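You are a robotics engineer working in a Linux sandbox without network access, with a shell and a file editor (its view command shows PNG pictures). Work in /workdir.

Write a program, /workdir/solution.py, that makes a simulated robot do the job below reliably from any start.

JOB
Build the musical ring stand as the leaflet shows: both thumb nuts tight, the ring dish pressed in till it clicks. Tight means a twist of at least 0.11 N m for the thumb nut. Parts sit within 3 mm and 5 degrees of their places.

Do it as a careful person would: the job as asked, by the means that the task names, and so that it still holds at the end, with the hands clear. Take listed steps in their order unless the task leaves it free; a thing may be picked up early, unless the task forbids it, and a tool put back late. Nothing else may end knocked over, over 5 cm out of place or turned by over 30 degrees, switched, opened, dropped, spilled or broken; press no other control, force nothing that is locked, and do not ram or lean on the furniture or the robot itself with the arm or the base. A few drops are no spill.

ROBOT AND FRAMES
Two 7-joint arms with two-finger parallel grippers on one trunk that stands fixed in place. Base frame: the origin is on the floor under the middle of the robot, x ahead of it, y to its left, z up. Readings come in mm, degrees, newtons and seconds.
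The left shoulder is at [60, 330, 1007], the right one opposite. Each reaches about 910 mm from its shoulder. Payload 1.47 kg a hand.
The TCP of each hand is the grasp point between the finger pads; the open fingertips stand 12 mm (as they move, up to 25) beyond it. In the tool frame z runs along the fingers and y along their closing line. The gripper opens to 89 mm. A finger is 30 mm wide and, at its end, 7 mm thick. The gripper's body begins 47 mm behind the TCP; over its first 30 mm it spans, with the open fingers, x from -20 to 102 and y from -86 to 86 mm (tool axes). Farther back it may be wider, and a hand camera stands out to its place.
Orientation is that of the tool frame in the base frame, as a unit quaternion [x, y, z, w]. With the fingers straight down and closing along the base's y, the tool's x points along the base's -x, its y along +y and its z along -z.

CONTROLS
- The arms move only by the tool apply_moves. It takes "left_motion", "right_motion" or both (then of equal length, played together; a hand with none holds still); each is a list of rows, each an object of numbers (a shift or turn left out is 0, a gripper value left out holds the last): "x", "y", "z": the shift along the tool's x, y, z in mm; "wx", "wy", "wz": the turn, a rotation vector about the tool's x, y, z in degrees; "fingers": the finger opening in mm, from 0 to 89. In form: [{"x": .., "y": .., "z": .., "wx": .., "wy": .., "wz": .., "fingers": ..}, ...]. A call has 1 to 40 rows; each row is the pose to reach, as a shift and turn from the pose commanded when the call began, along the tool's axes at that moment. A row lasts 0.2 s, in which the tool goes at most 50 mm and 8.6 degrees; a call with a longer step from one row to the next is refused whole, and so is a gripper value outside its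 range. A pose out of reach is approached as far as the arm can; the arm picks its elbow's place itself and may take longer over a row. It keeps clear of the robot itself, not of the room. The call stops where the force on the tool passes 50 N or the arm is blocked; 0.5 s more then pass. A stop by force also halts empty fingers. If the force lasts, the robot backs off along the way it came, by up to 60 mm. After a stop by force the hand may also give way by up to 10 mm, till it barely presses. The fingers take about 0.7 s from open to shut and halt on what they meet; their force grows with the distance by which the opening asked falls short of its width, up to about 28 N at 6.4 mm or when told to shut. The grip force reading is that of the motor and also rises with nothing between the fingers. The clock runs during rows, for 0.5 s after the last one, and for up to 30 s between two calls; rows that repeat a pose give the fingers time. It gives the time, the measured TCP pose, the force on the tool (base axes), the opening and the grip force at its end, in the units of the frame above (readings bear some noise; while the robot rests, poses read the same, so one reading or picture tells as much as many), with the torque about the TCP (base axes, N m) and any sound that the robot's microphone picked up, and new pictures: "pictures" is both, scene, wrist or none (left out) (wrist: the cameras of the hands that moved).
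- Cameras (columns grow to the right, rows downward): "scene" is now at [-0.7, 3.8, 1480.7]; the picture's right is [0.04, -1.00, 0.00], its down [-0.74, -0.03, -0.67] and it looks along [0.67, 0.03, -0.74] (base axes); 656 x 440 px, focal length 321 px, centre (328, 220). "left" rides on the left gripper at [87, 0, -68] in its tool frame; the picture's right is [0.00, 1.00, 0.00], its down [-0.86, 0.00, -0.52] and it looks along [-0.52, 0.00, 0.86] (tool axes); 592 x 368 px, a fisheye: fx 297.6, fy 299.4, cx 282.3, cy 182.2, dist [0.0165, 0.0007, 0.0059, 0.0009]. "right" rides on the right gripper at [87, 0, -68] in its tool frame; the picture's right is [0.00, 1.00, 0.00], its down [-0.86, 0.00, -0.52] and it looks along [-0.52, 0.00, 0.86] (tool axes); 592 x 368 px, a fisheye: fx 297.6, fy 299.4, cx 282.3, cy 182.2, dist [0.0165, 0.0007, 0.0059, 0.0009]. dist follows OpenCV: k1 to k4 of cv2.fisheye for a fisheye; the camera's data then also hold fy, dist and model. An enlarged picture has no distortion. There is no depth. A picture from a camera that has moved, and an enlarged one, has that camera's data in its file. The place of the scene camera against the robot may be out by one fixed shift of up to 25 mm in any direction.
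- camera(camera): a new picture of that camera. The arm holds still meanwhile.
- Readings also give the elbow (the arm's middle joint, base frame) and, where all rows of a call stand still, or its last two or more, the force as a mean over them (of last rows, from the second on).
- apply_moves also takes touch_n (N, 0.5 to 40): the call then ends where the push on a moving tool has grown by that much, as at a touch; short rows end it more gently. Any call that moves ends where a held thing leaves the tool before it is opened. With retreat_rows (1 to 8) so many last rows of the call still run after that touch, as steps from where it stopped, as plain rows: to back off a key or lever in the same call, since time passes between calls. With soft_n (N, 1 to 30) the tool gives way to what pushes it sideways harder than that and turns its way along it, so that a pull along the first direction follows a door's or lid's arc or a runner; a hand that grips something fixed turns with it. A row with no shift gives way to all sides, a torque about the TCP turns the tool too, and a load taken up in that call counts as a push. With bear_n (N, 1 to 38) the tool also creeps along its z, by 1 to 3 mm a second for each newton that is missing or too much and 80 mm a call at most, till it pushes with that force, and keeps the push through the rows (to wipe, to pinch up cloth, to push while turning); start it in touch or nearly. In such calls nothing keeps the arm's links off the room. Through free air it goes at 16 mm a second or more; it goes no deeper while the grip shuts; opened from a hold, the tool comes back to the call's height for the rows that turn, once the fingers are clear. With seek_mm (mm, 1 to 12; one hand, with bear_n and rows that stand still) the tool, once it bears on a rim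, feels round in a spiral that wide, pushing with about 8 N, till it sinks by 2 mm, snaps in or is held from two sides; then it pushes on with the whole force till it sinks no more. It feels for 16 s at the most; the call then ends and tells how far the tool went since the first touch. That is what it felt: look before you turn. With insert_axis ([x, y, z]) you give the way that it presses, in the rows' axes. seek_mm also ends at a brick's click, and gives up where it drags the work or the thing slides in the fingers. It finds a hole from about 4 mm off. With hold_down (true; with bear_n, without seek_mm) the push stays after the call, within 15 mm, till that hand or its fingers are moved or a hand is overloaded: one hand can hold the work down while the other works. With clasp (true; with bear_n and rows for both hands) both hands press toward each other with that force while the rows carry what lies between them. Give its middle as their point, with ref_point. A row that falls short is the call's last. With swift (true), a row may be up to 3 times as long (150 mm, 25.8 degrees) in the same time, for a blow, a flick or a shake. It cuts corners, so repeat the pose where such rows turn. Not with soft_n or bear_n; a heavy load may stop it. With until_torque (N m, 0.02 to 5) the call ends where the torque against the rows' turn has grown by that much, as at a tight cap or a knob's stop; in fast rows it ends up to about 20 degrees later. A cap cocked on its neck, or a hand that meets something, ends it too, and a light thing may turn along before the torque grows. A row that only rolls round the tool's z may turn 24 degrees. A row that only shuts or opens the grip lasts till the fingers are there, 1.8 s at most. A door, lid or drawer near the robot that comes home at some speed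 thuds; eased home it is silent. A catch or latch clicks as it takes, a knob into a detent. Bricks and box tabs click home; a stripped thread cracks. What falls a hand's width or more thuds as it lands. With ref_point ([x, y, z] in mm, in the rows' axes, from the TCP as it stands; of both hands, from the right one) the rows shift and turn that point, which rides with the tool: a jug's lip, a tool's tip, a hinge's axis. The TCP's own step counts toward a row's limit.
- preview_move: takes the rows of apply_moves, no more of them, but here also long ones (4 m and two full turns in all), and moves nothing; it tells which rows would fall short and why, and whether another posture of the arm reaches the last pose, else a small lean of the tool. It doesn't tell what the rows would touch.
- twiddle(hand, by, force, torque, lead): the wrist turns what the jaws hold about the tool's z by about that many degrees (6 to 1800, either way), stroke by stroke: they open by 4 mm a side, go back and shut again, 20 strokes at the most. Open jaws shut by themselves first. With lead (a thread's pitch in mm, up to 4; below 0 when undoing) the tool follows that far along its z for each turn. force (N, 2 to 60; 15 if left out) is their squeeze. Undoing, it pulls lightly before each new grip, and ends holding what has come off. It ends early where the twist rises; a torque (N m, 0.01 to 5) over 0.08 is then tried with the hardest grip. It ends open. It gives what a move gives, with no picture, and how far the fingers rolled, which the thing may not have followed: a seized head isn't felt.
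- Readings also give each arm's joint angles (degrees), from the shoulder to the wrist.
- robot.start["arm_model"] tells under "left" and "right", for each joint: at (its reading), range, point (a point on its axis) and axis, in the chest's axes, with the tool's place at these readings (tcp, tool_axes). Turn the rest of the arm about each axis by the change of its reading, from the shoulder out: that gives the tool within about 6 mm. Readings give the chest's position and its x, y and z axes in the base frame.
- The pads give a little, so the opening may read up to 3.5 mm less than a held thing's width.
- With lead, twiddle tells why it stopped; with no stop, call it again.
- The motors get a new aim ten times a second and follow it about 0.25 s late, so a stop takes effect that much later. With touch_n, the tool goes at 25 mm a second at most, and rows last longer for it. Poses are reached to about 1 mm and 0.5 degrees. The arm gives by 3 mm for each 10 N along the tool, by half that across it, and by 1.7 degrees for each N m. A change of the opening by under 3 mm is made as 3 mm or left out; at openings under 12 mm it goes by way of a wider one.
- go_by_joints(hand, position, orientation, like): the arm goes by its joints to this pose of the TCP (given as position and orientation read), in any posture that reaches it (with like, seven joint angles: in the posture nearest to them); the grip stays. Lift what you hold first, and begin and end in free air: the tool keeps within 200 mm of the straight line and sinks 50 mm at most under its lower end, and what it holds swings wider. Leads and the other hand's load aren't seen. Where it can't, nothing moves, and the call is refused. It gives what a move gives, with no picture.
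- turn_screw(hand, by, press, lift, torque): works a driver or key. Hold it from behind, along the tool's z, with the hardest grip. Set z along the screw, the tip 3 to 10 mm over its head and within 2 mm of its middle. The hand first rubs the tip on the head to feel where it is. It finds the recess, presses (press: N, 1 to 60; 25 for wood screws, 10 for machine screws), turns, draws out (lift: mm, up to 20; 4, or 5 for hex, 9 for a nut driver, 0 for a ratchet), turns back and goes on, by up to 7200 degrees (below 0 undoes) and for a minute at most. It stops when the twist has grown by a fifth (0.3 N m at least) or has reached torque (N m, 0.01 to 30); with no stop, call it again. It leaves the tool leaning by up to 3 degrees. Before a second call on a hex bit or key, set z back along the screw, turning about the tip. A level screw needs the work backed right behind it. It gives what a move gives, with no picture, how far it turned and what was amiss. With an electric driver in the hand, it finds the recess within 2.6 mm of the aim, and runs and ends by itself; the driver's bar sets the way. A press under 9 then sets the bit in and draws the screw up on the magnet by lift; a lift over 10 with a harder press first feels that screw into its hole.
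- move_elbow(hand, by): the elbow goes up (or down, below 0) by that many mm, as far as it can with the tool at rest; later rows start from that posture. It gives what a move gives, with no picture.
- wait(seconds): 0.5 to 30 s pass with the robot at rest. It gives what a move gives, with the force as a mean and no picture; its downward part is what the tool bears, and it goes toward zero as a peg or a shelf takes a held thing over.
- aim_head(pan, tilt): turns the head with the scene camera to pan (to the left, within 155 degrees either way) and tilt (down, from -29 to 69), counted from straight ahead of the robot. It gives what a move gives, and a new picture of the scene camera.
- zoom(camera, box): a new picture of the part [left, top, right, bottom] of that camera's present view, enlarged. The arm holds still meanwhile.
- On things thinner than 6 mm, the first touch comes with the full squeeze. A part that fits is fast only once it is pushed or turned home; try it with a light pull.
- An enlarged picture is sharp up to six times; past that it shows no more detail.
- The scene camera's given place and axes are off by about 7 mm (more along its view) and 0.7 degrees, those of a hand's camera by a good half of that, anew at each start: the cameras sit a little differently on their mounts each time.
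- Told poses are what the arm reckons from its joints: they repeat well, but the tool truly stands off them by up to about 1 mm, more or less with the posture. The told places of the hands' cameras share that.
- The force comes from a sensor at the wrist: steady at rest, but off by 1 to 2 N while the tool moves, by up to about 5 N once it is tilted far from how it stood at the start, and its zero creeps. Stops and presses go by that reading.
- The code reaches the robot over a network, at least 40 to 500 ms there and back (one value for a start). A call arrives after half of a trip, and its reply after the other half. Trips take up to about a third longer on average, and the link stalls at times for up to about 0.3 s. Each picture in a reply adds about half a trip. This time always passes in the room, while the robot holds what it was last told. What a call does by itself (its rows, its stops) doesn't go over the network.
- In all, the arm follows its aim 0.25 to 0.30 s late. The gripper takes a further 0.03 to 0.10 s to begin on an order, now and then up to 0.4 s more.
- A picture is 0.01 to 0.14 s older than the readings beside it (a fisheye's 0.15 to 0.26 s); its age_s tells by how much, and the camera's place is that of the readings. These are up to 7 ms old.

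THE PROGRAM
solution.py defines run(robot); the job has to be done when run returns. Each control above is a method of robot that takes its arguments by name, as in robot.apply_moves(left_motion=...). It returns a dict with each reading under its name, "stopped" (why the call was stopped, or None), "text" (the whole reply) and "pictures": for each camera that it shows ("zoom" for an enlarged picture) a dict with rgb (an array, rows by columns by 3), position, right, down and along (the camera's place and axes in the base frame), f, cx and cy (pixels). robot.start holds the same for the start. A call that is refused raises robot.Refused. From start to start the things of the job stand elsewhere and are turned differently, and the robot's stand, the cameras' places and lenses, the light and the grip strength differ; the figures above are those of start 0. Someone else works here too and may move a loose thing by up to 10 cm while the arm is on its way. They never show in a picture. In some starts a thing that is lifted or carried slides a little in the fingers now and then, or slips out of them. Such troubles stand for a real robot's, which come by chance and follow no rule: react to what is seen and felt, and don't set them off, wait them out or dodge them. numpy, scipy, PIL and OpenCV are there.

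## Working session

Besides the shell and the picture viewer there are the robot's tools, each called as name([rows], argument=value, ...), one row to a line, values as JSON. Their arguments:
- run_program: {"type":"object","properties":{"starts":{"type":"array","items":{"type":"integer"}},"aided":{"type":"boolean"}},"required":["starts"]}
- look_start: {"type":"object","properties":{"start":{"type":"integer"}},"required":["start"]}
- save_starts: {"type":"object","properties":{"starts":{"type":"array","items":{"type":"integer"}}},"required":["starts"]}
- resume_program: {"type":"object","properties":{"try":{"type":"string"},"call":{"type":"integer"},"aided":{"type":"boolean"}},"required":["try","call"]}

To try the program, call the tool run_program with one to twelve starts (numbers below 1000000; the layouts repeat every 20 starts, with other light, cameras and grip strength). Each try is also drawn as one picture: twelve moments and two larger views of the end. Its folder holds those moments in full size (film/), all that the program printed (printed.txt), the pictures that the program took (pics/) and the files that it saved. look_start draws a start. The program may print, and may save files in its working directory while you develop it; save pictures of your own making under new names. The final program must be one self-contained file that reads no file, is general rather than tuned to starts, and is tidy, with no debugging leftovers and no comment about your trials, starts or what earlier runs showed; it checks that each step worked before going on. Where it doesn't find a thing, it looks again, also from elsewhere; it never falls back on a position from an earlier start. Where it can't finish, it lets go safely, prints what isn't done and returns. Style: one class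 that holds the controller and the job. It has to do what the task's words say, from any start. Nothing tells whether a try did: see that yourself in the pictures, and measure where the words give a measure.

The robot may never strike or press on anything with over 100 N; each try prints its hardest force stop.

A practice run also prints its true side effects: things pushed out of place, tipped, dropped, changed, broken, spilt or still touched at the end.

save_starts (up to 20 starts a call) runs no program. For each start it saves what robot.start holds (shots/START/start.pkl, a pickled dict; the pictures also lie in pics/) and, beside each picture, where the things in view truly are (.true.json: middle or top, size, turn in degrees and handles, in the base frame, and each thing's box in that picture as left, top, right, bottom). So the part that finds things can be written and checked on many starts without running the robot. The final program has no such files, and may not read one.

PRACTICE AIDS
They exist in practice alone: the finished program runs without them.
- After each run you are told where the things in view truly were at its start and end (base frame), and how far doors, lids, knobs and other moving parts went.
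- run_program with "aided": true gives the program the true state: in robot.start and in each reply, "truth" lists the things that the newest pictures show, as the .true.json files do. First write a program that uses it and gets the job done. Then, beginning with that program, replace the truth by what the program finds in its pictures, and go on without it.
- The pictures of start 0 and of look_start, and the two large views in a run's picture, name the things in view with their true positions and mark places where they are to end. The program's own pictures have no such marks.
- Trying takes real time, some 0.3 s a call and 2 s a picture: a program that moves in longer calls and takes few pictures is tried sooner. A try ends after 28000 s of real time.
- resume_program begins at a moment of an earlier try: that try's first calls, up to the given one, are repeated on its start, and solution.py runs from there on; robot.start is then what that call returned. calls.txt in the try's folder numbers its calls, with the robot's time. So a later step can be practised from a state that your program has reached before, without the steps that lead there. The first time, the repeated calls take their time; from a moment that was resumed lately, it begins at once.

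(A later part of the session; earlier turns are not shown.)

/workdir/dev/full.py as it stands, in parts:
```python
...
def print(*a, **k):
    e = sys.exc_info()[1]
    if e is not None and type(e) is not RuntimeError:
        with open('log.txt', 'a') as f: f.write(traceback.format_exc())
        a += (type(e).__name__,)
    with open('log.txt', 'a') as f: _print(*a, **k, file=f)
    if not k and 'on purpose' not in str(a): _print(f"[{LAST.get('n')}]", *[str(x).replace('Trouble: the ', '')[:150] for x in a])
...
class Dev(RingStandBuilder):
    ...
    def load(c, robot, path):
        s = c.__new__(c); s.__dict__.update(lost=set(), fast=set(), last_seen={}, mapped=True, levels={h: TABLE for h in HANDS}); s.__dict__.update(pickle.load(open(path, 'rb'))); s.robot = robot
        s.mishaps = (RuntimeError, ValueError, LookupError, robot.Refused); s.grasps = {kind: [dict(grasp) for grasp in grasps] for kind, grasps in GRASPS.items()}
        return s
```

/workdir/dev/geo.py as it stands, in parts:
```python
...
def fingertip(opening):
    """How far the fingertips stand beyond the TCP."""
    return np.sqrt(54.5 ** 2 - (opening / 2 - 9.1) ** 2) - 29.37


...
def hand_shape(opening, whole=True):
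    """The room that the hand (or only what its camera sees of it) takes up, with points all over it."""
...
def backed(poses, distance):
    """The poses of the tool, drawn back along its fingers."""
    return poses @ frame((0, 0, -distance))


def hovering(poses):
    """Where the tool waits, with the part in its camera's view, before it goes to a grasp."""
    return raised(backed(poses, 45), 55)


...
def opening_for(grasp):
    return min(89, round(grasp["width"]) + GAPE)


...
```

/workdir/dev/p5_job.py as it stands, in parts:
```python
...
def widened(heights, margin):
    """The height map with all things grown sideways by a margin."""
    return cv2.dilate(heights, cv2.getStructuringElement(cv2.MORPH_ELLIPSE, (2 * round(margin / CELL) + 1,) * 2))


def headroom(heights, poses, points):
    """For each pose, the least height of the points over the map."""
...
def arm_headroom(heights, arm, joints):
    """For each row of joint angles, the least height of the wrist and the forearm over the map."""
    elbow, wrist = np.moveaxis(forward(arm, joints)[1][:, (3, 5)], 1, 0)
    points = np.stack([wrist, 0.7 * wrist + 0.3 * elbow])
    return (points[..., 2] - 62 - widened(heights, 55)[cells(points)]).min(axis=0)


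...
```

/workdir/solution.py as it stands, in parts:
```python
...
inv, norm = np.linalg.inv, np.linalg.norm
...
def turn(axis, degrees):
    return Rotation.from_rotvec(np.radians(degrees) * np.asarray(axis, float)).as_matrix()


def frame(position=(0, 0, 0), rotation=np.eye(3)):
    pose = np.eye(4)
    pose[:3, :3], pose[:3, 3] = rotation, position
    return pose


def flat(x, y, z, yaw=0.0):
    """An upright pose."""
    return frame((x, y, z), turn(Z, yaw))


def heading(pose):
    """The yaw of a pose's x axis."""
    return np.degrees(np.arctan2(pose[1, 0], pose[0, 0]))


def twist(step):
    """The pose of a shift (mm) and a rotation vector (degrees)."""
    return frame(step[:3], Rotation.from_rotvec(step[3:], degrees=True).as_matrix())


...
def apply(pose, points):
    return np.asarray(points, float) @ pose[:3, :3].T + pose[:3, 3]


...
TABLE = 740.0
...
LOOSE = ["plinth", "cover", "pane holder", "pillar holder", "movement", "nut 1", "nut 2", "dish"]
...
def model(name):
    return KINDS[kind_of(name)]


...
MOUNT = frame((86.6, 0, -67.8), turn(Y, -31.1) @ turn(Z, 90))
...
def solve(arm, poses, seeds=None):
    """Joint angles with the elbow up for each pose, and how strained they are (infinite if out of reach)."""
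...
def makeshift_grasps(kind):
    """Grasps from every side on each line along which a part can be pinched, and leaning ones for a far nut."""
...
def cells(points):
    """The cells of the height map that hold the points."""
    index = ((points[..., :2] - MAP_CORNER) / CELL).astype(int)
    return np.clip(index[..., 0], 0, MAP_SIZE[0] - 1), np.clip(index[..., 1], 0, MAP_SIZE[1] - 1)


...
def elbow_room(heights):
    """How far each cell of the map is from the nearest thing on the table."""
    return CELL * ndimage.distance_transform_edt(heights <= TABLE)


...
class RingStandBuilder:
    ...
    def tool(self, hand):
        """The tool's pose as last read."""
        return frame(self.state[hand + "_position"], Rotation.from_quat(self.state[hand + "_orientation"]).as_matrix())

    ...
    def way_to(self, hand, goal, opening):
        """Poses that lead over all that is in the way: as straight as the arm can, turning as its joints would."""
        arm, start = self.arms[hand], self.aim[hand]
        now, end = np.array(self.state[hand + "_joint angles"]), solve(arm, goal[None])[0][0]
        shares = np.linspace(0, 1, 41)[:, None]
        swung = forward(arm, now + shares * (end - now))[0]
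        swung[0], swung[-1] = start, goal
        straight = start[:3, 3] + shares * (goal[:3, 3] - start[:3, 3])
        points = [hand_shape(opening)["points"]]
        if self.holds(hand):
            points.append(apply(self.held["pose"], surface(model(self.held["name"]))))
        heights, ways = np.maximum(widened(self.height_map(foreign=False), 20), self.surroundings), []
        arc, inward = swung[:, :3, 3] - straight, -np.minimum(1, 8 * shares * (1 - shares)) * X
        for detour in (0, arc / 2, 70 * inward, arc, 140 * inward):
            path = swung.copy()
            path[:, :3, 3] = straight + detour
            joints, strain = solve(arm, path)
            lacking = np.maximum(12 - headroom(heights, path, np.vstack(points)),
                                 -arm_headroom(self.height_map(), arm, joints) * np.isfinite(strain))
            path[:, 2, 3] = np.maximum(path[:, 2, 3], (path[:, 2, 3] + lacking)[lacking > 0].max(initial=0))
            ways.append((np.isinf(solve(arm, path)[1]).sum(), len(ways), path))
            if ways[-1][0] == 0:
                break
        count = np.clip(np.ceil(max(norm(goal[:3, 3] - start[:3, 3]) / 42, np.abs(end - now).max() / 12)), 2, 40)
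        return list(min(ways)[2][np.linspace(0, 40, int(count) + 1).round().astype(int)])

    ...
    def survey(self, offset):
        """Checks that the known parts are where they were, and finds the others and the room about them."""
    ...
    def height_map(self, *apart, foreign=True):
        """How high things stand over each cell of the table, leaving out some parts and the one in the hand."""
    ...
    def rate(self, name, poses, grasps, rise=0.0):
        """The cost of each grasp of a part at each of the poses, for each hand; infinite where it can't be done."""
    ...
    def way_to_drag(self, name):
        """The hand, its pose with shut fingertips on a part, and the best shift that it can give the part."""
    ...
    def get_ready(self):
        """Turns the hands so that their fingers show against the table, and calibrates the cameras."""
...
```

View /workdir/runs/043_start167/film.png

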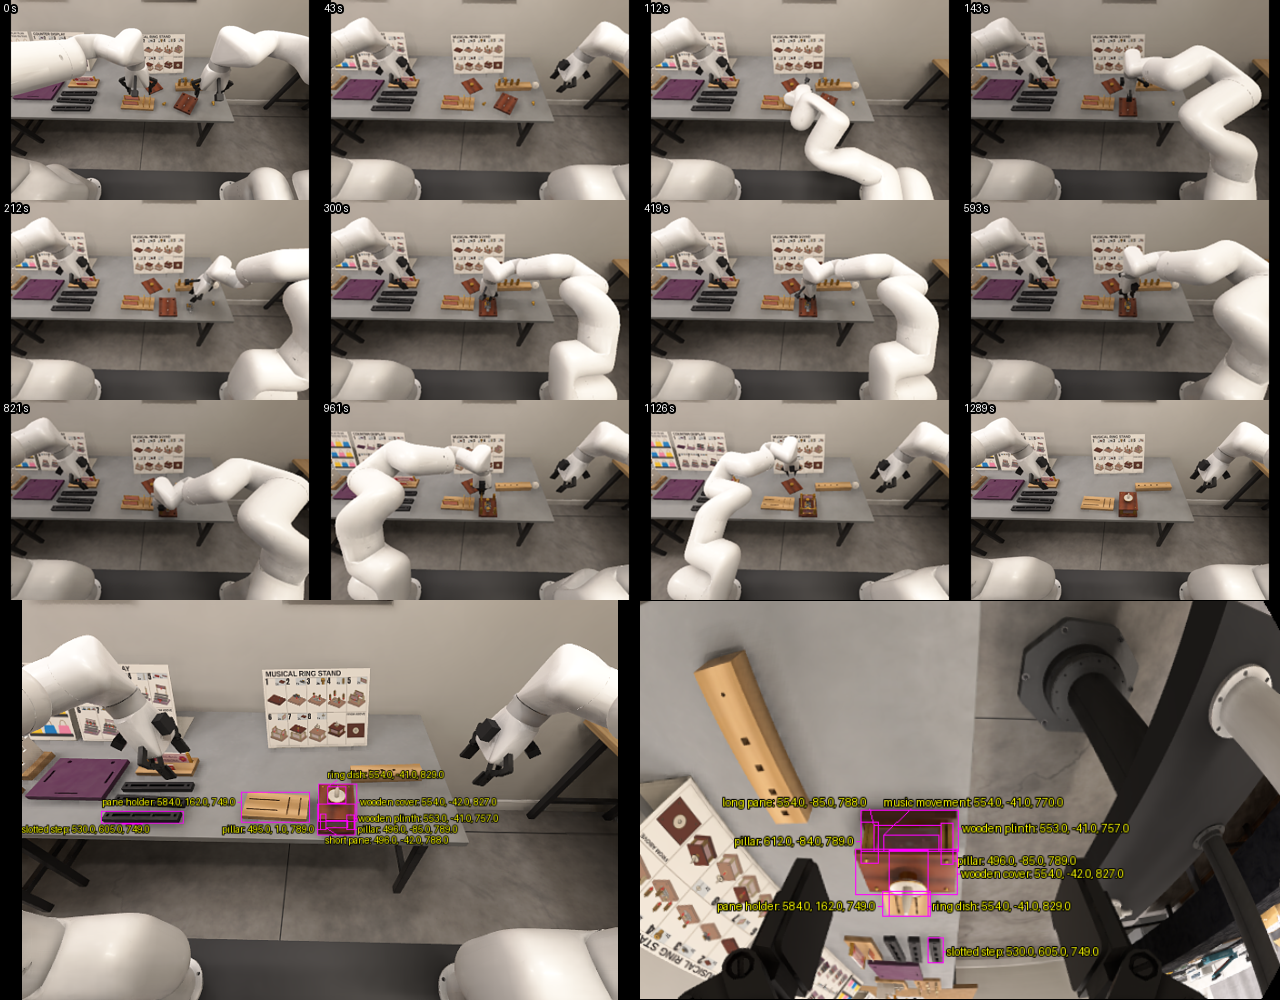

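```bash
cd /workdir; cp solution.py dev/final_043.py; ls runs/043_start167 runs/043_start167/film; head -c 1500 runs/043_start167/calls.txt; cat runs/043_start167/printed.txt
```

```text
runs/043_start167:
calls.txt
film
film.png
pics
printed.txt
solution.py

runs/043_start167/film:
00_0s.png
01_43s.png
02_112s.png
03_143s.png
04_212s.png
05_300s.png
06_419s.png
07_593s.png
08_821s.png
09_961s.png
10_1126s.png
11_1289s.png
1 4.6 s go_by_joints
2 9.6 s go_by_joints
3 10.9 s apply_moves
4 11.9 s apply_moves
5 12.2 s zoom
6 13.9 s apply_moves
7 14.2 s zoom
8 15.6 s apply_moves
9 15.9 s zoom
10 17.8 s apply_moves
11 18.8 s apply_moves
12 19.0 s zoom
13 20.7 s apply_moves
14 20.9 s zoom
15 22.3 s apply_moves
16 22.6 s zoom
17 28.9 s apply_moves
18 30.1 s apply_moves
19 33.7 s apply_moves
20 33.9 s zoom
21 37.5 s apply_moves
22 37.7 s zoom
23 42.8 s apply_moves
24 47.6 s apply_moves
25 47.9 s zoom
26 51.4 s apply_moves
27 51.6 s zoom
28 84.5 s apply_moves
29 86.5 s apply_moves
30 86.8 s zoom
31 88.7 s apply_moves
32 90.7 s apply_moves
33 92.0 s apply_moves
34 93.2 s apply_moves
35 94.8 s apply_moves
36 100.2 s apply_moves
37 105.4 s apply_moves
38 105.6 s zoom
39 107.2 s apply_moves
40 108.5 s apply_moves
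41 110.4 s apply_moves
42 111.6 s apply_moves
43 113.2 s apply_moves
44 114.7 s apply_moves
45 115.0 s zoom
46 121.3 s apply_moves
47 121.6 s zoom
48 123.5 s apply_moves
49 125.5 s apply_moves
50 126.8 s apply_moves
51 128.5 s apply_moves
52 130.1 s apply_moves
53 133.7 s apply_moves
54 133.9 s zoom
55 135.5 s apply_moves
56 136.9 s apply_moves
57 138.8 s apply_moves
58 139.9 s apply_moves
59 141.5 s apply_moves
60 143.1 s apply_moves
61 143.3 s zoom
62 148.8 s apply_moves
63 150.2 s apply_moves
64 154.1 s apply_moves
65 159.3 s apply_moves
66 159.6 s zoom
67 163.0 s apply_moves
68 163.2 s zoom
69 168.3 s apply_moves
70 173.2 s apply_moves
71 173.4 s zoom
72 176.8 s apply_moves
73 177.1 s zoom
74 18Trouble: found no way to handle the movement.
Trouble: the nut 2 did not come between the fingers.
The ring stand is built: both nuts are tight and the dish has clicked in.
```

```bash
cd /workdir; sed -n 60,135p runs/043_start167/calls.txt | tr '\n' ';'; echo; ls runs/043_start167/pics | head -80 | tr '\n' ' '; cat dev/mont.py; cat dev/off.py | head -80
```

```text
60 143.1 s apply_moves;61 143.3 s zoom;62 148.8 s apply_moves;63 150.2 s apply_moves;64 154.1 s apply_moves;65 159.3 s apply_moves;66 159.6 s zoom;67 163.0 s apply_moves;68 163.2 s zoom;69 168.3 s apply_moves;70 173.2 s apply_moves;71 173.4 s zoom;72 176.8 s apply_moves;73 177.1 s zoom;74 186.3 s apply_moves;75 186.6 s zoom;76 188.6 s apply_moves;77 190.6 s apply_moves;78 192.1 s apply_moves;79 193.8 s apply_moves;80 195.3 s apply_moves;81 200.7 s apply_moves;82 202.3 s apply_moves;83 202.5 s zoom;84 204.2 s apply_moves;85 205.6 s apply_moves;86 207.4 s apply_moves;87 208.6 s apply_moves;88 210.1 s apply_moves;89 211.7 s apply_moves;90 211.9 s zoom;91 218.0 s apply_moves;92 219.6 s apply_moves;93 219.8 s zoom;94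 221.9 s apply_moves;95 223.9 s apply_moves;96 225.3 s apply_moves;97 227.0 s apply_moves;98 228.5 s apply_moves;99 231.5 s apply_moves;100 231.8 s zoom;101 232.3 s zoom;102 235.2 s apply_moves;103 235.4 s zoom;104 235.9 s zoom;105 238.9 s apply_moves;106 240.4 s apply_moves;107 242.4 s apply_moves;108 244.0 s apply_moves;109 245.6 s apply_moves;110 247.1 s apply_moves;111 247.4 s zoom;112 247.9 s zoom;113 252.9 s apply_moves;114 253.2 s zoom;115 255.0 s apply_moves;116 257.0 s apply_moves;117 258.4 s apply_moves;118 259.5 s apply_moves;119 261.1 s apply_moves;120 264.0 s apply_moves;121 264.3 s zoom;122 264.8 s zoom;123 267.5 s apply_moves;124 267.8 s zoom;125 268.2 s zoom;126 271.1 s apply_moves;127 272.2 s apply_moves;128 274.2 s apply_moves;129 275.8 s apply_moves;130 277.4 s apply_moves;131 278.9 s apply_moves;132 281.4 s apply_moves;133 282.4 s apply_moves;134 285.3 s apply_moves;135 285.6 s zoom;
000_left.json 000_left.png 000_right.json 000_right.png 000_scene.json 000_scene.png 006_zoom.json 006_zoom.png 008_zoom.json 008_zoom.png 011_zoom.json 011_zoom.png 014_zoom.json 014_zoom.png 017_zoom.json 017_zoom.png 019_zoom.json 019_zoom.png 024_zoom.json 024_zoom.png 027_zoom.json 027_zoom.png 031_zoom.json 031_zoom.png 034_zoom.json 034_zoom.png 038_zoom.json 038_zoom.png 048_zoom.json 048_zoom.png 057_zoom.json 057_zoom.png 060_zoom.json 060_zoom.png 068_zoom.json 068_zoom.png 077_zoom.json 077_zoom.png 083_zoom.json 083_zoom.png 086_zoom.json 086_zoom.png 090_zoom.json 090_zoom.png 092_zoom.json 092_zoom.png 095_zoom.json 095_zoom.png 104_zoom.json 104_zoom.png 112_zoom.json 112_zoom.png 115_zoom.json 115_zoom.png 123_zoom.json 123_zoom.png 124_zoom.json 124_zoom.png 126_zoom.json 126_zoom.png 127_zoom.json 127_zoom.png 135_zoom.json 135_zoom.png 136_zoom.json 136_zoom.png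 139_zoom.json 139_zoom.png 146_zoom.json 146_zoom.png 147_zoom.json 147_zoom.png 150_zoom.json 150_zoom.png 151_zoom.json 151_zoom.png 162_zoom.json 162_zoom.png 170_zoom.json 170_zoom.png import sys
from PIL import Image
def mont(ims,cols,out,scale=1.0):
    ims=[Image.open(i) if isinstance(i,str) else (i if isinstance(i,Image.Image) else Image.fromarray(i)) for i in ims]
    ims=[i.resize((int(i.width*scale),int(i.height*scale)),Image.LANCZOS) if scale!=1 else i for i in ims]
    W=max(i.width for i in ims);H=max(i.height for i in ims)
    o=Image.new('RGB',(W*cols,H*((len(ims)+cols-1)//cols)))
    for k,i in enumerate(ims): o.paste(i,((k%cols)*W,(k//cols)*H))
    o.save(out)
if __name__=='__main__':
    mont(sys.argv[4:],int(sys.argv[1]),sys.argv[2],float(sys.argv[3]))
"""offline replay of vision: b=load(run,n) ; v=view(b,run,n)"""
from full import *
import json,glob,copy,re,builtins
P=builtins.print
from PIL import Image
from mont import mont
def pic(run,n):
    run=R(run); calls=[int(l.split()[0]) for l in open(run+'/calls.txt') if l.split()[-1]=='zoom']
    pics=sorted(glob.glob(run+'/pics/*_zoom.png'),key=lambda f:int(f.split('/')[-1].split('_')[0]))
    return pics[calls.index(n)-len(calls)]
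class Fake:
    Refused=KeyError
    def __init__(s,run): s.run=run; s.queue=[]
    def zoom(s,camera,box):
        f=pic(s.run,s.queue.pop(0)); p=json.load(open(f[:-3]+'json')); p['rgb']=np.array(Image.open(f).convert('RGB'))
        return {'pictures':{'zoom':p}}
@functools.lru_cache(4)
def snaps(run):
    out={}
    with open(run+'/snaps.pkl','rb') as f:
        while True:
            try: n,h,d=pickle.load(f); out[n]=(h,d)
            except EOFError: return out
def R(run): return run if '/' in run else glob.glob(f'/workdir/runs/{run}*')[0]
def load(run,n,queue=()):
    run=R(run); saves=sorted(glob.glob(run+'/s0*.pkl')) or sorted(glob.glob('/workdir/runs/029_start101/s0*.pkl')); early=[f for f in saves if int(f.split('/')[-1][1:5])<=n] or saves[:1]
    b=Dev.load(Fake(run),early[-1]); b.offline=True
    if os.path.exists(run+'/snaps.pkl'):
        d=copy.deepcopy(snaps(run)[n][1]); st=d.pop('state'); b.__dict__.update(d); b.state.update(st)
    b.robot.queue=list(queue) or [n]; b.n=n-1
    os.makedirs('/tmp/off',exist_ok=True); os.chdir('/tmp/off')
    return b
def view(run,n):
    b=load(run,n); h=snaps(R(run))[n][0]
    return b,b.picture(h,ring(10,TABLE,600,0),0)
```

```bash
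cd /workdir/runs/043_start167/pics; python3 /workdir/dev/mont.py 4 /tmp/m.png 0.55 024_zoom.png 027_zoom.png 038_zoom.png 048_zoom.png 057_zoom.png 060_zoom.png 068_zoom.png 077_zoom.png 083_zoom.png 086_zoom.png 090_zoom.png 092_zoom.png 095_zoom.png 104_zoom.png 112_zoom.png 115_zoom.png
```

```text
(no output)
```

View /tmp/m.png

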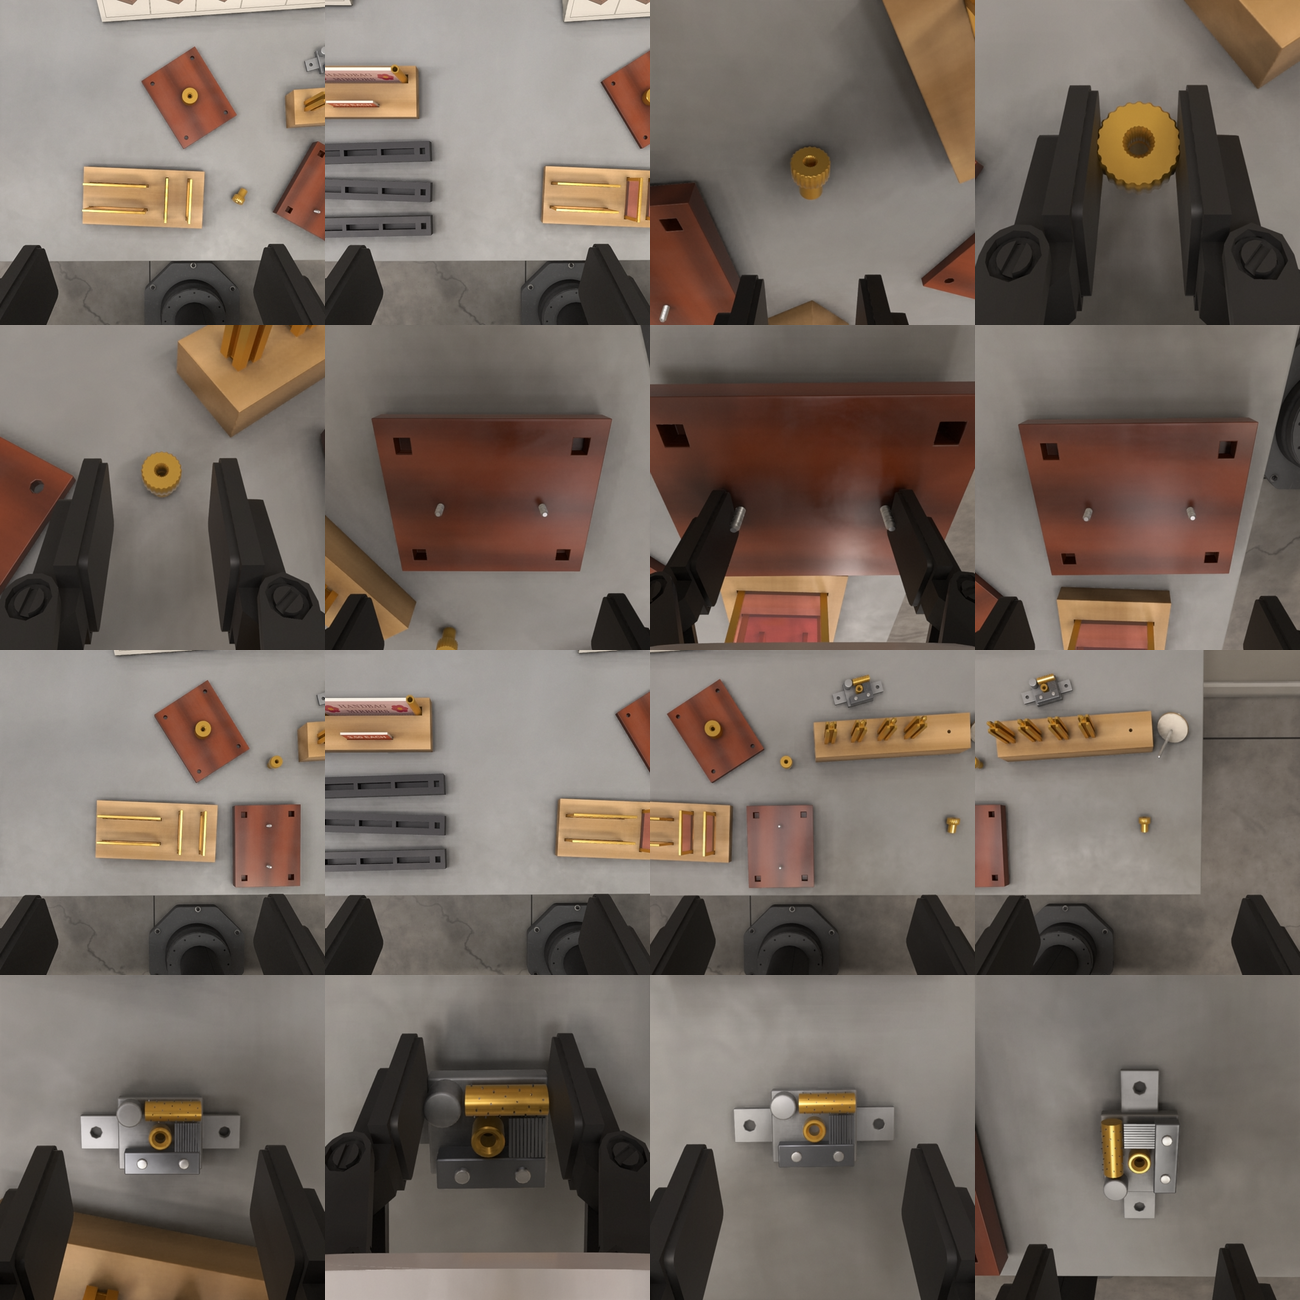

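save_starts(starts=[167])

```text
shots/167: start.pkl, pics/000_scene.true.json, pics/000_right.true.json, pics/000_left.true.json
```

```bash
cd /workdir; cat dev/sim.py; cat /tmp/v1.py; cat /tmp/far.py; cat dev/mk.sh; cat runs/043_start167/pics/024_zoom.json
```

```text
"""whole plan per layout"""
import sys; sys.path.insert(0,'/workdir/dev')
from mc import *
sys.path.insert(0,'/tmp')
for k in sys.argv[1:]:
    b=Sim.load(Fake(''),f'/workdir/dev/lay/{k}.pkl'); b.steps=[]; t0=time.time(); p0=b.loose['plinth'].copy()
    try: b.place_plinth()
    except RuntimeError as e: b.steps.append(str(e))
    p=b.loose['plinth']; b.steps.append('|')
    for n in ORDER:
        if not attempt(b,n): b.steps.append('FAIL'+n)
        seat=b.open_seats(n)[0]; b.seated[n]=raised(seat,-THREAD*('nut' in n)); b.loose.pop(n,None); b.held=None
    h=b.height_map('plinth',*b.seated); d=CELL*ndimage.distance_transform_edt(h<=TABLE)[cells(apply(p,surface(model('plinth'))))].min()
    P(k,p0[:2,3].round(),p[:2,3].round(),'reach',round(b.reach_to(p)),'edge',round(apply(p,model('plinth')['corners'])[:,0].min()-b.table_corner[0]),'gap',round(d),' '.join(b.steps).replace('pilr pilr pilr pilr','').replace('lonl lonl shol shol',''),f'{time.time()-t0:.0f}s',flush=True)
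import sys; sys.path.insert(0,'/workdir/dev')
from mc import *
def top(b,name):
    h=b.height_map(name); im=cv2.cvtColor(np.uint8(np.clip(255-(h-TABLE)*2-40*(h>TABLE),0,255)),cv2.COLOR_GRAY2BGR)
    x,y=MAP_CORNER[:,None,None]+CELL*np.indices(MAP_SIZE); im[((x<b.table_corner[0])|(y<b.table_corner[1]))&(h<=TABLE)]=(255,220,200)
    im[cells(apply(b.loose[name],np.vstack([model(name)['edges'][:,:3],model(name)['faces'][:,:3]])))]=(0,0,255)
    return im[80:390,150:620][::-1,::-1]
if __name__=='__main__':
    ims=[]
    for name,run,ri,p,yaw in [('pillar 3','025_start3',0,(658,-175),94),('pillar 3','023_start17',0,(551,-166),-38),('pillar 3','025_start3',0,(586,-102),164),('pillar 3','023_start17',0,(522,-48),28),('short pane 2','025_start3',0,(588,72),-171),('dish','025_start5',1,(663,-69),-149-180),('dish','025_start8',1,(627,54),-72),('movement','025_start7',0,(839,-139),152),('dish','025_start5',1,(663,-69),-149)]:
        b=state(run,name); b.loose[name]=flat(*p,0,yaw)@model(name)['rests'][ri][0]; ims.append(top(b,name))
    cv2.imwrite('/tmp/m.png',np.vstack([np.hstack(ims[i:i+3]) for i in (0,3,6)]))
import sys; sys.path.insert(0,'/workdir/dev')
from mc import *
rng=np.random.default_rng(int(sys.argv[1]))
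for name in sys.argv[3:]:
    res=[]
    for i in range(int(sys.argv[2])):
        run=RUNS[rng.integers(len(RUNS))]; b=state(run,name); k=model(name)
        for _ in range(200):
            ri=0 if 'pane' in name or rng.random()<0.5 else rng.integers(len(k['rests']))
            p=np.array([rng.uniform(780,930),rng.uniform(-450,450)])
            Q=flat(p[0],p[1],0,rng.uniform(0,360))@k['rests'][ri][0]
            if headroom(widened(b.height_map(name),3),Q[None],surface(k))[0]>-0.5 and (p[:2]>b.table_corner+15).all(): break
        else: continue
        b.loose[name]=Q; t0=time.time(); ok=attempt(b,name); res.append(ok)
        d=min(np.hypot(p[0]-60,abs(p[1])-330),1e9); wall=elbow_room(b.surroundings)[cells(p)]
        P('  FAIL'*(not ok),name,run[-11:],'rest',ri,p.round(),round(heading(Q)),'reach',round(d),'wall',round(wall),' '.join(b.steps),round(time.time()-t0),flush=True)
    P(name,sum(res),'/',len(res),flush=True)
#!/bin/sh
cd /workdir/dev
cat p1_geo.py p2_parts.py p3_find.py p4_arm.py > geo.py
cat p1_geo.py p2_parts.py p3_find.py p4_arm.py p5_job.py tail.py > full.py
cat full.py $1 > ../solution.py
python3 -c "import ast;ast.parse(open('../solution.py').read())"
{"position": [619.6, 124.7, 1230.1], "right": [-0.0008, -1.0, -0.0012], "down": [-0.9985, 0.0007, 0.0547], "along": [-0.0547, 0.0013, -0.9985], "f": 470.5, "cx": 303.6, "cy": 348.8, "age_s": 0.168}
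```

```bash
cd /workdir; sed -n 1,70p dev/mc.py; cat dev/tail.py | head -90; grep zoom runs/043_start167/calls.txt | head -22 | tr '\n' ';'
```

```text
"""planning monte carlo: python3 mc.py seed count kinds..."""
import sys; sys.path.insert(0,'/workdir/dev')
from off import *
class Sim(Dev):
    def log(s,*a): pass
    def take(s,name,hand,grasp):
        o=s.loose.pop(name); s.held={"name":name,"hand":hand,"width":grasp["width"],"pose":inv(grasp['pose']),"contact":grasp["contact"],"origin":o,"grasp":grasp}
        s.aim[hand]=o@grasp['pose']; s.steps.append(name[:3]+hand[0]); return True
    def set_down(s,pose,outcome=None):
        s.loose[s.held['name']]=pose if outcome is None else outcome; s.held=None
    def hand_over(s,grasp,pose):
        s.held.update(hand=other_hand(s.held['hand']),grasp=grasp,width=grasp['width'],pose=inv(grasp['pose'])); s.steps.append('pass%s'%apply(pose,model(s.held['name'])['middle']).round())
    def park(s,h,swivel=0): raise StopIteration
    def drag(s,name):
        w=s.way_to_drag(name)
        if w: s.loose[name]=w[2]@s.loose[name]; s.steps.append('drag%d'%norm(w[2][:2,3]))
        return bool(w)
def state(k,name):
    f=f'/workdir/dev/lay/{k}p.pkl'
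    if not os.path.exists(f):
        b=Sim.load(Fake(''),f'/workdir/dev/lay/{k}.pkl'); b.steps=[]; b.place_plinth(); b.save('x'+str(k)); os.replace(glob.glob(f's*_x{k}.pkl')[0],f)
    b=Sim.load(Fake(''),f); b.steps=[]
    for n in ORDER[:ORDER.index(name)]:
        seat=b.open_seats(n)[0]; b.seated[n]=raised(seat,-THREAD*('nut' in n)); b.loose.pop(n,None)
    return b
RUNS=sorted(f.split('/')[-1][:-4] for f in glob.glob('/workdir/dev/lay/*[0-9].pkl'))
def attempt(b,name):
    try: b.put_in(name)
    except StopIteration: return True
    except RuntimeError as e: return False
if __name__=='__main__':
    rng=np.random.default_rng(int(sys.argv[1]))
    for name in sys.argv[3:]:
        res=[]
        for i in range(int(sys.argv[2])):
            run=RUNS[rng.integers(len(RUNS))]; b=state(run,name); k=model(name); o=apply(b.loose[name],k['middle'])
            for _ in range(200):
                ri=0 if 'pane' in name else rng.integers(len(k['rests'])); u=rng.random()*(rng.random()<0.7)
                p=o+(b.loose['plinth'][:3,3]-o)*u+rng.normal(size=3)*(40+_/4)
                P=flat(p[0],p[1],0,rng.uniform(0,360))@k['rests'][ri][0]
                if headroom(widened(b.height_map(name),3),P[None],surface(k))[0]>-0.5 and (p[:2]>b.table_corner+15).all(): break
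            else: continue
            b.loose[name]=P; t0=time.time(); ok=attempt(b,name); res.append(ok)
            if not ok or 'pane' in name or 'drag' in str(b.steps): _print=__builtins__.print; _print('  FAIL'*(not ok),name,run[-11:],'rest',ri,p[:2].round(),round(heading(P)),' '.join(b.steps),round(time.time()-t0),flush=True)
        __builtins__.print(name,sum(res),'/',len(res),flush=True)


# ---- development only ----
import pickle, os, time, traceback, sys
np.set_printoptions(precision=2, suppress=True, linewidth=170)
_fit, _locate = fit, locate
LAST = {}
_print = print
def print(*a, **k):
    e = sys.exc_info()[1]
    if e is not None and type(e) is not RuntimeError:
        with open('log.txt', 'a') as f: f.write(traceback.format_exc())
        a += (type(e).__name__,)
    with open('log.txt', 'a') as f: _print(*a, **k, file=f)
    if not k and 'on purpose' not in str(a): _print(f"[{LAST.get('n')}]", *[str(x).replace('Trouble: the ', '')[:150] for x in a])
def fit(shape, pose, views, spread, reach=4.0, axes=None):
    out = _fit(shape, pose, views, spread, reach, axes)
    LAST['fit'] = (shape, out[0], views, out[1], pose)
    return out
def locate(shape, pose, views, spread, axes):
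    out = _locate(shape, pose, views, spread, axes)
    LAST['fit'] = (shape, out[0], views, out[1], pose)
    return out
_recognise = recognise
def recognise(kind, views, *a):
    out = _recognise(kind, views, *a); LAST['rec'] = (views, out)
    return out
def things(t):
    if isinstance(t, dict): return [t] if 'centre' in t and 'name' in t else [x for v in t.values() for x in things(v)]
    return [x for v in t for x in things(v)] if isinstance(t, (list, tuple)) else []
class Dev(RingStandBuilder):
    n = 0; pics = 0; verbose = True
    def log(s, *a):
        with open('log.txt', 'a') as f: _print(f"[{s.n} {s.state['t']:.0f}s]", *a, file=f)
    def call(s, control, **kw):
        r = super().call(control, **kw); s.n += 1; LAST['n'] = s.n
        if control == 'zoom':
            s.raw = r['pictures']['zoom']['rgb']
        elif r.get('stopped') or control in ('twiddle',) or r.get('heard') or 'bear_n' in kw:
            h = kw.get('hand') or ('left' if 'left_motion' in kw else 'right')
            extra = {k: (v[:70] if k == 'stopped' else v) for k, v in r.items() if not k.startswith(('left', 'right', 'chest', 'head', 'pictures', 'text', 'truth', 'stopped in')) and k != 't' and v is not None}
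            if ('changed by as much' in str(r.get('stopped')) or 'torque grew' in str(r.get('stopped'))) and len(extra) == 1: return r
            s.log(' ', control, h, str(extra)[:400], 'F', r.get(h + '_ft_force'), 'T', r.get(h + '_ft_torque'), 'w', r.get(h + '_opening'))
        return r
    def picture(s, *a):
        v = super().picture(*a); v['rgb'] = s.raw; v['n'] = s.n
        if not hasattr(s, 'offline'):
            d = {k: getattr(s, k) for k in ('aim', 'mounts', 'whites', 'loose', 'seated', 'held', 'table_corner', 'lost', 'fast', 'last_seen')}
            d['state'] = {k: x for k, x in s.state.items() if k.endswith(('opening', 'position', 'orientation', 'angles'))}
            with open('snaps.pkl', 'ab') as f: pickle.dump((s.n, a[0], d), f)
        return v
    def draw(s, tag, views, items):
        ims = []
        for v in views:
            im = np.ascontiguousarray(v['rgb'][:, :, ::-1])
            for name, pose in items:
                for u, w in visible_edges(s.looks_of(name), pose, s.screened(v, name))[1]:
                    cv2.circle(im, (int(u * 16), int(w * 16)), 10, (255, 255, 0), -1, cv2.LINE_AA, 4)
            ims.append(im)
        cv2.imwrite(f"o{s.n:04d}_{tag.replace(' ', '')}.jpg", np.hstack(ims), [cv2.IMWRITE_JPEG_QUALITY, 88])
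    def stereo(s, hand, name):
        r = super().stereo(hand, name); s.views = r[1]; s.pshare = LAST['fit'][3]; s.pdiff = untwist(inv(LAST['fit'][4]) @ LAST['fit'][1])
        return r
    def gauge_held(s, tool, views):
        before = s.held['pose']; name = s.held['name']; ok = super().gauge_held(tool, views)
        c = before @ s.held['grasp']['contact']; mono = sys._getframe(1).f_code.co_name in ('look_at_held', 'stereo')
        s.log('  gauge', name, len(views), f"share {LAST['fit'][3]:.2f}", 'mono' if mono else f"plinth {s.pshare:.2f} {s.pdiff[[0, 1, 2, 5]]}", 'inhand', untwist(inv(c) @ s.held['pose'] @ s.held['grasp']['contact']))
        s.draw('gauge' + name, views, ([] if mono else [('plinth', s.loose['plinth'])]) + [(name, tool @ s.held['pose'])])
        return ok
    def hunt(s, name, spot):
        t0 = time.process_time(); LAST.pop('rec', None); ok = super().hunt(name, spot)
        if 'rec' in LAST:
            views, (sure, pose) = LAST['rec']
            s.log('hunt', name, spot[:2].round(), ok, f'{sure:.2f}', apply(pose, model(name)['middle']).round(), pose[2, :3], 'seated' * (name in s.seated), f'{time.process_time() - t0:.0f}s')
            s.draw('hunt' + name, views, [(name, pose)])
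            tru = [(t['name'], t['centre'], t.get('size')) for t in things(s.state.get('truth')) if norm(np.array(t['centre'][:2]) - spot[:2]) < 170 and name.rstrip(' 1234').split()[-1] in t['name']]
            s.log('  truth', tru)
            pickle.dump(dict(name=name, spot=spot, calls=[v['n'] for v in views], pose=pose, sure=sure, truth=tru, surroundings=np.uint8(s.surroundings > TABLE)), open(f'h{s.n:04d}.pkl', 'wb'))
        return ok
    def detect(s, name, views):
        ok = super().detect(name, views)
        if not ok or s.seated: s.log('  detect', name, ok, round(LAST['rec'][1][0], 2), LAST['rec'][1][1][:3, 3])
        return ok
    def inspect(s, hand, name, *a):
        try: super().inspect(hand, name, *a)
        finally:
            s.log('  inspect', name, f"{LAST['fit'][3]:.2f}", untwist(inv(LAST['fit'][4]) @ LAST['fit'][1]))
            s.draw('inspect' + name, s.views, [('plinth', s.loose['plinth']), (name, LAST['fit'][1])])
    def refine(s, name, view):
        before = s.loose[name]; ok = super().refine(name, view); s.rshare = LAST['fit'][3]
5 12.2 s zoom;7 14.2 s zoom;9 15.9 s zoom;12 19.0 s zoom;14 20.9 s zoom;16 22.6 s zoom;20 33.9 s zoom;22 37.7 s zoom;25 47.9 s zoom;27 51.6 s zoom;30 86.8 s zoom;38 105.6 s zoom;45 115.0 s zoom;47 121.6 s zoom;54 133.9 s zoom;61 143.3 s zoom;66 159.6 s zoom;68 163.2 s zoom;71 173.4 s zoom;73 177.1 s zoom;75 186.6 s zoom;83 202.5 s zoom;
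```

```bash
mkdir -p /tmp/rp; cat > /workdir/dev/rp.py <<'EOF'
"""replay of a final-file run on an ideal robot, with the run's saved zoom pictures"""
import sys,json,glob,pickle,importlib.util,numpy as np,cv2
from PIL import Image
sp=importlib.util.spec_from_file_location('S',sys.argv[3] if len(sys.argv)>3 else '/workdir/solution.py'); S=importlib.util.module_from_spec(sp); sp.loader.exec_module(S)
globals().update({k:v for k,v in vars(S).items() if not k.startswith('__')})
np.set_printoptions(precision=2,suppress=True,linewidth=170)
class Ideal:
    class Refused(Exception): pass
    def __init__(s,run,start):
        s.start=pickle.load(open(f'/workdir/shots/{start}/start.pkl','rb')); s.r={k:v for k,v in s.start.items() if k!='pictures'}
        s.pics=sorted(glob.glob(run+'/pics/*_zoom.png'),key=lambda f:int(f.split('/')[-1].split('_')[0])); s.width=0
    def put(s,h,p):
        s.r[h+'_position']=p[:3,3].tolist(); s.r[h+'_orientation']=Rotation.from_matrix(p[:3,:3]).as_quat().tolist()
        s.r[h+'_joint angles']=solve(s.b.arms[h],p[None])[0][0].tolist(); return {**s.r,'stopped':None}
    def go_by_joints(s,hand,position,orientation,like): return s.put(hand,frame(position,Rotation.from_quat(orientation).as_matrix()))
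    def apply_moves(s,**k):
        h='left' if 'left_motion' in k else 'right'; rows=k[h+'_motion']
        for r in rows:
            if 'fingers' in r: s.r[h+'_opening']=min(88.8,max(r['fingers'],s.width if r['fingers']==0 else 0))
        return s.put(h,s.b.aim[h]@twist(np.array([rows[-1].get(a,0) for a in ('x','y','z','wx','wy','wz')],float)))
    def zoom(s,camera,box):
        f=s.pics.pop(0); p=json.load(open(f[:-3]+'json')); p['rgb']=np.array(Image.open(f).convert('RGB'))
        d=norm(np.array(p['position'])-(s.b.aim[camera]@MOUNT)[:3,3])
        if d>5: print('diverged at',f[-12:],round(d))
        return {'pictures':{'zoom':p}}
class B(RingStandBuilder):
    def close_on(s,hand,grasp,pose):
        s.robot.width=grasp['width']; return super().close_on(hand,grasp,pose)
def make(run,start):
    r=Ideal(glob.glob(f'/workdir/runs/{run}*')[0],start); b=B(r); r.b=b; return b
def top(b,name):
    h=b.height_map(name); im=cv2.cvtColor(np.uint8(np.clip(255-(h-TABLE)*2-40*(h>TABLE),0,255)),cv2.COLOR_GRAY2BGR)
    im[cells(apply(b.loose[name],np.vstack([model(name)['edges'][:,:3],model(name)['faces'][:,:3]])))]=(0,0,255)
    return im[80:390,150:620][::-1,::-1]
EOF
cat > /tmp/rp/a.py <<'EOF'
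exec(open('/workdir/dev/rp.py').read())
b=make('043_start167',167); b.get_ready(); b.survey(np.zeros(3))
print({k:(v[:3,3].round(),round(heading(v))) for k,v in b.loose.items() if k in LOOSE})
ims=[top(b,'movement')]
def probe():
    c=b.rate('movement',b.loose['movement'][None],b.grasps['movement'])[0]; print('usual',np.isfinite(c).sum(),c.min())
    c=b.rate('movement',b.loose['movement'][None],makeshift_grasps('movement'))[0]; print('makeshift',np.isfinite(c).sum(),c.min())
    print('drag',bool(b.way_to_drag('movement')), 'wall',elbow_room(b.surroundings)[cells(b.loose['movement'][:3,3])])
probe()
d={k:v for k,v in b.__dict__.items() if k not in('robot','mishaps')}; pickle.dump(d,open('/tmp/rp/s1.pkl','wb'))
b.robot.pics=[f for f in b.robot.pics if int(f.split('/')[-1][:3])>=83]
b.loose['plinth']=flat(553,-41,TABLE,180); b.loose.pop('nut 1'); b.loose.pop('nut 2')
b.survey(turn(Z,140)@X*40)
print({k:(v[:3,3].round(),round(heading(v))) for k,v in b.loose.items() if k in LOOSE})
probe(); ims.append(top(b,'movement'))
cv2.imwrite('/tmp/m.png',cv2.resize(np.hstack(ims),None,fx=1.5,fy=1.5,interpolation=cv2.INTER_NEAREST))
EOF
cd /tmp/rp; export OPENBLAS_NUM_THREADS=1; time python3 a.py
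```

```text
{'plinth': (array([ 593., -170.,  741.]), 151), 'cover': (array([769.,  77., 741.]), -148), 'pane holder': (array([586., 162., 740.]), -93), 'pillar holder': (array([ 753., -239.,  740.]), -86), 'movement': (array([ 840., -183.,  740.]), -74), 'nut 1': (array([599., -26., 747.]), 146), 'nut 2': (array([ 584., -361.,  747.]), -1), 'dish': (array([ 706., -384.,  804.]), 156)}
usual 0 inf
makeshift 0 inf
drag False wall 76.94153624668537
{'plinth': (array([553., -41., 740.]), 180), 'cover': (array([769.,  77., 741.]), -148), 'pane holder': (array([586., 162., 740.]), -93), 'pillar holder': (array([ 753., -239.,  740.]), -86), 'movement': (array([ 840., -183.,  740.]), -74), 'dish': (array([ 706., -384.,  804.]), 156), 'nut 1': (array([709., -53., 740.]), 152), 'nut 2': (array([ 584., -361.,  747.]), -1)}
usual 0 inf
makeshift 1 1.883047050686956
drag False wall 116.0
real	0m37.424s
user	0m37.090s
sys	0m0.255s
```

View /tmp/m.png

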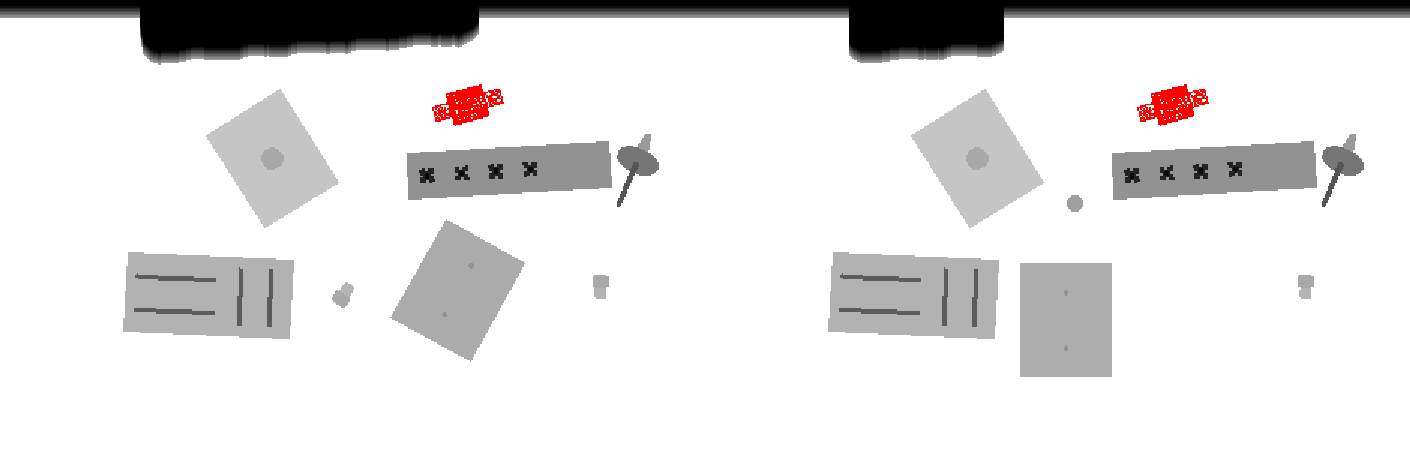

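```bash
cat > /tmp/rp/b.py <<'EOF'
exec(open('/workdir/dev/rp.py').read())
b=make('043_start167',167); b.__dict__.update(pickle.load(open('/tmp/rp/s1.pkl','rb')))
name='movement'
def parts(b,name,grasps):
    heights=b.height_map(name); fine,coarse=widened(heights,3),widened(heights,7); own=b.height_map(name,foreign=False); rows=[]
    tools=b.loose[name]@np.array([g['pose'] for g in grasps]); arm=b.arms['right']
    j,s=solve(arm,tools); s2=solve(arm,hovering(tools),j)[1]; ah=arm_headroom(heights,arm,j)
    for k,g in enumerate(grasps):
        t=tools[k:k+1]
        if t[0,2,2]>-0.1 or not np.isfinite(s[k]): continue
        o=opening_for(g); sh=hand_shape(o); c=backed(t,fingertip(o)-fingertip(g['width']))
        f=headroom(fine,c,sh['fine'])[0]-1
        r=[min(headroom(widened(m,7),backed(t,bk),sh['coarse'])[0] for bk in (0,30))-4 for m in (own,b.surroundings)]
        rows.append((min(f,*r,ah[k]),k,g['width'],t[0,:3,2].round(2),t[0,:3,0].round(2),round(f,1),np.round(r,1),round(ah[k]),round(s[k],2),round(s2[k],2)))
    for r in sorted(rows,key=lambda r:-r[0])[:10]: print(r[1:])
parts(b,name,b.grasps[name]); print(); parts(b,name,makeshift_grasps(name))
print(b.surroundings[cells(np.c_[np.arange(890,970,4),np.full(20,-183)])]-TABLE)
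EOF
cd /tmp/rp; export OPENBLAS_NUM_THREADS=1; time python3 b.py; python3 - <<'EOF'
import json
for t in json.load(open('/workdir/shots/167/pics/000_scene.true.json')) if isinstance(json.load(open('/workdir/shots/167/pics/000_scene.true.json')),list) else json.load(open('/workdir/shots/167/pics/000_scene.true.json')).values():
    print(str(t)[:200])
EOF
```

```text
(26, 46.5, array([ 0.48,  0.13, -0.87]), array([0.83, 0.23, 0.5 ]), np.float32(4.7), array([-31.9,  40.6], dtype=float32), 112, np.float64(0.0), np.float64(0.0))
(27, 46.5, array([ 0.68,  0.19, -0.71]), array([0.68, 0.19, 0.71]), np.float32(4.7), array([-56.6,  35. ], dtype=float32), 59, np.float64(0.0), np.float64(0.0))
(14, 46.5, array([ 0.68,  0.19, -0.71]), array([-0.68, -0.19, -0.71]), np.float32(4.7), array([-87.9,  -4.2], dtype=float32), 59, np.float64(0.58), np.float64(0.42))

(3085, 47, array([ 0.37,  0.1 , -0.92]), array([0.89, 0.25, 0.38]), np.float32(-0.2), array([-14. ,  22.6], dtype=float32), 74, np.float64(0.05), np.float64(0.0))
(2315, 47, array([ 0.25,  0.07, -0.97]), array([0.93, 0.26, 0.26]), np.float32(2.0), array([-14.2,  41.2], dtype=float32), 83, np.float64(0.18), np.float64(0.06))
(2313, 47, array([ 0.25,  0.07, -0.97]), array([0.93, 0.26, 0.26]), np.float32(1.3), array([-14.9,  40.6], dtype=float32), 95, np.float64(0.04), np.float64(0.01))
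(3084, 47, array([ 0.37,  0.1 , -0.92]), array([0.89, 0.25, 0.38]), np.float32(-3.9), array([-17.7,   8.9], dtype=float32), 71, np.float64(0.06), np.float64(0.0))
(2701, 47, array([ 0.37,  0.1 , -0.92]), array([0.89, 0.25, 0.38]), np.float32(-4.2), array([-18. ,  18.6], dtype=float32), 70, np.float64(0.05), np.float64(0.0))
(1931, 47, array([ 0.25,  0.07, -0.97]), array([0.93, 0.26, 0.26]), np.float32(-2.0), array([-18.2,  37.2], dtype=float32), 79, np.float64(0.18), np.float64(0.06))
(2312, 47, array([ 0.25,  0.07, -0.97]), array([0.93, 0.26, 0.26]), np.float32(-2.5), array([-18.8,  36.7], dtype=float32), 91, np.float64(0.05), np.float64(0.01))
(1929, 47, array([ 0.25,  0.07, -0.97]), array([0.93, 0.26, 0.26]), np.float32(-2.7), array([-18.9,  36.6], dtype=float32), 91, np.float64(0.04), np.float64(0.01))
(2314, 47, array([ 0.25,  0.07, -0.97]), array([0.93, 0.26, 0.26]), np.float32(-4.4), array([-19.4,  36.1], dtype=float32), 146, np.float64(0.01), np.float64(0.0))
(2700, 47, array([ 0.37,  0.1 , -0.92]), array([0.89, 0.25, 0.38]), np.float32(-7.9), array([-21.7,   4.9], dtype=float32), 67, np.float64(0.06), np.float64(0.0))
[  0.   0.   0.   0.   0.   0.   0.   0.   0.  40.  60.  80. 100. 120. 140. 160. 180. 200. 220. 240.]
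0.0
[{'name': 'wooden plinth', 'centre': [591.0, -170.0, 757.0], 'size': [150.0, 120.0, 34.0], 'yaw': -29.0, 'tilt': 0, 'foot_top_z': [740.0, 774.0], 'box': [358, 203, 412, 254]}, {'name': 'music movement
real	0m2.633s
user	0m2.572s
sys	0m0.056s
```

```bash
cat >> /tmp/rp/b.py <<'EOF'
print('no wall')
b.surroundings[:385]=TABLE
G=makeshift_grasps(name); c=b.rate(name,b.loose[name][None],G)[0]; ks=np.nonzero(np.isfinite(c).any(axis=1))[0]; print(ks,c[ks])
for k in ks: print(b.loose[name]@G[k]['pose'],G[k]['width'])
b.__dict__.update(pickle.load(open('/tmp/rp/s1.pkl','rb'))); parts(b,name,[G[k] for k in ks])
EOF
cd /tmp/rp; export OPENBLAS_NUM_THREADS=1; python3 b.py | sed -n '/no wall/,$p'; cd /workdir; grep -h "take movement" -A1 runs/*start{7,27,107,127}/log.txt | head -40
```

```text
no wall
[3087] [[ inf 1.88]]
[[   0.89    0.27    0.37  856.88]
 [   0.25   -0.96    0.1  -178.69]
 [   0.38    0.     -0.92  769.09]
 [   0.      0.      0.      1.  ]] 47
(0, 47, array([ 0.37,  0.1 , -0.92]), array([0.89, 0.25, 0.38]), np.float32(1.8), array([ 11.1, -25.4], dtype=float32), 64, np.float64(0.21), np.float64(0.02))
```

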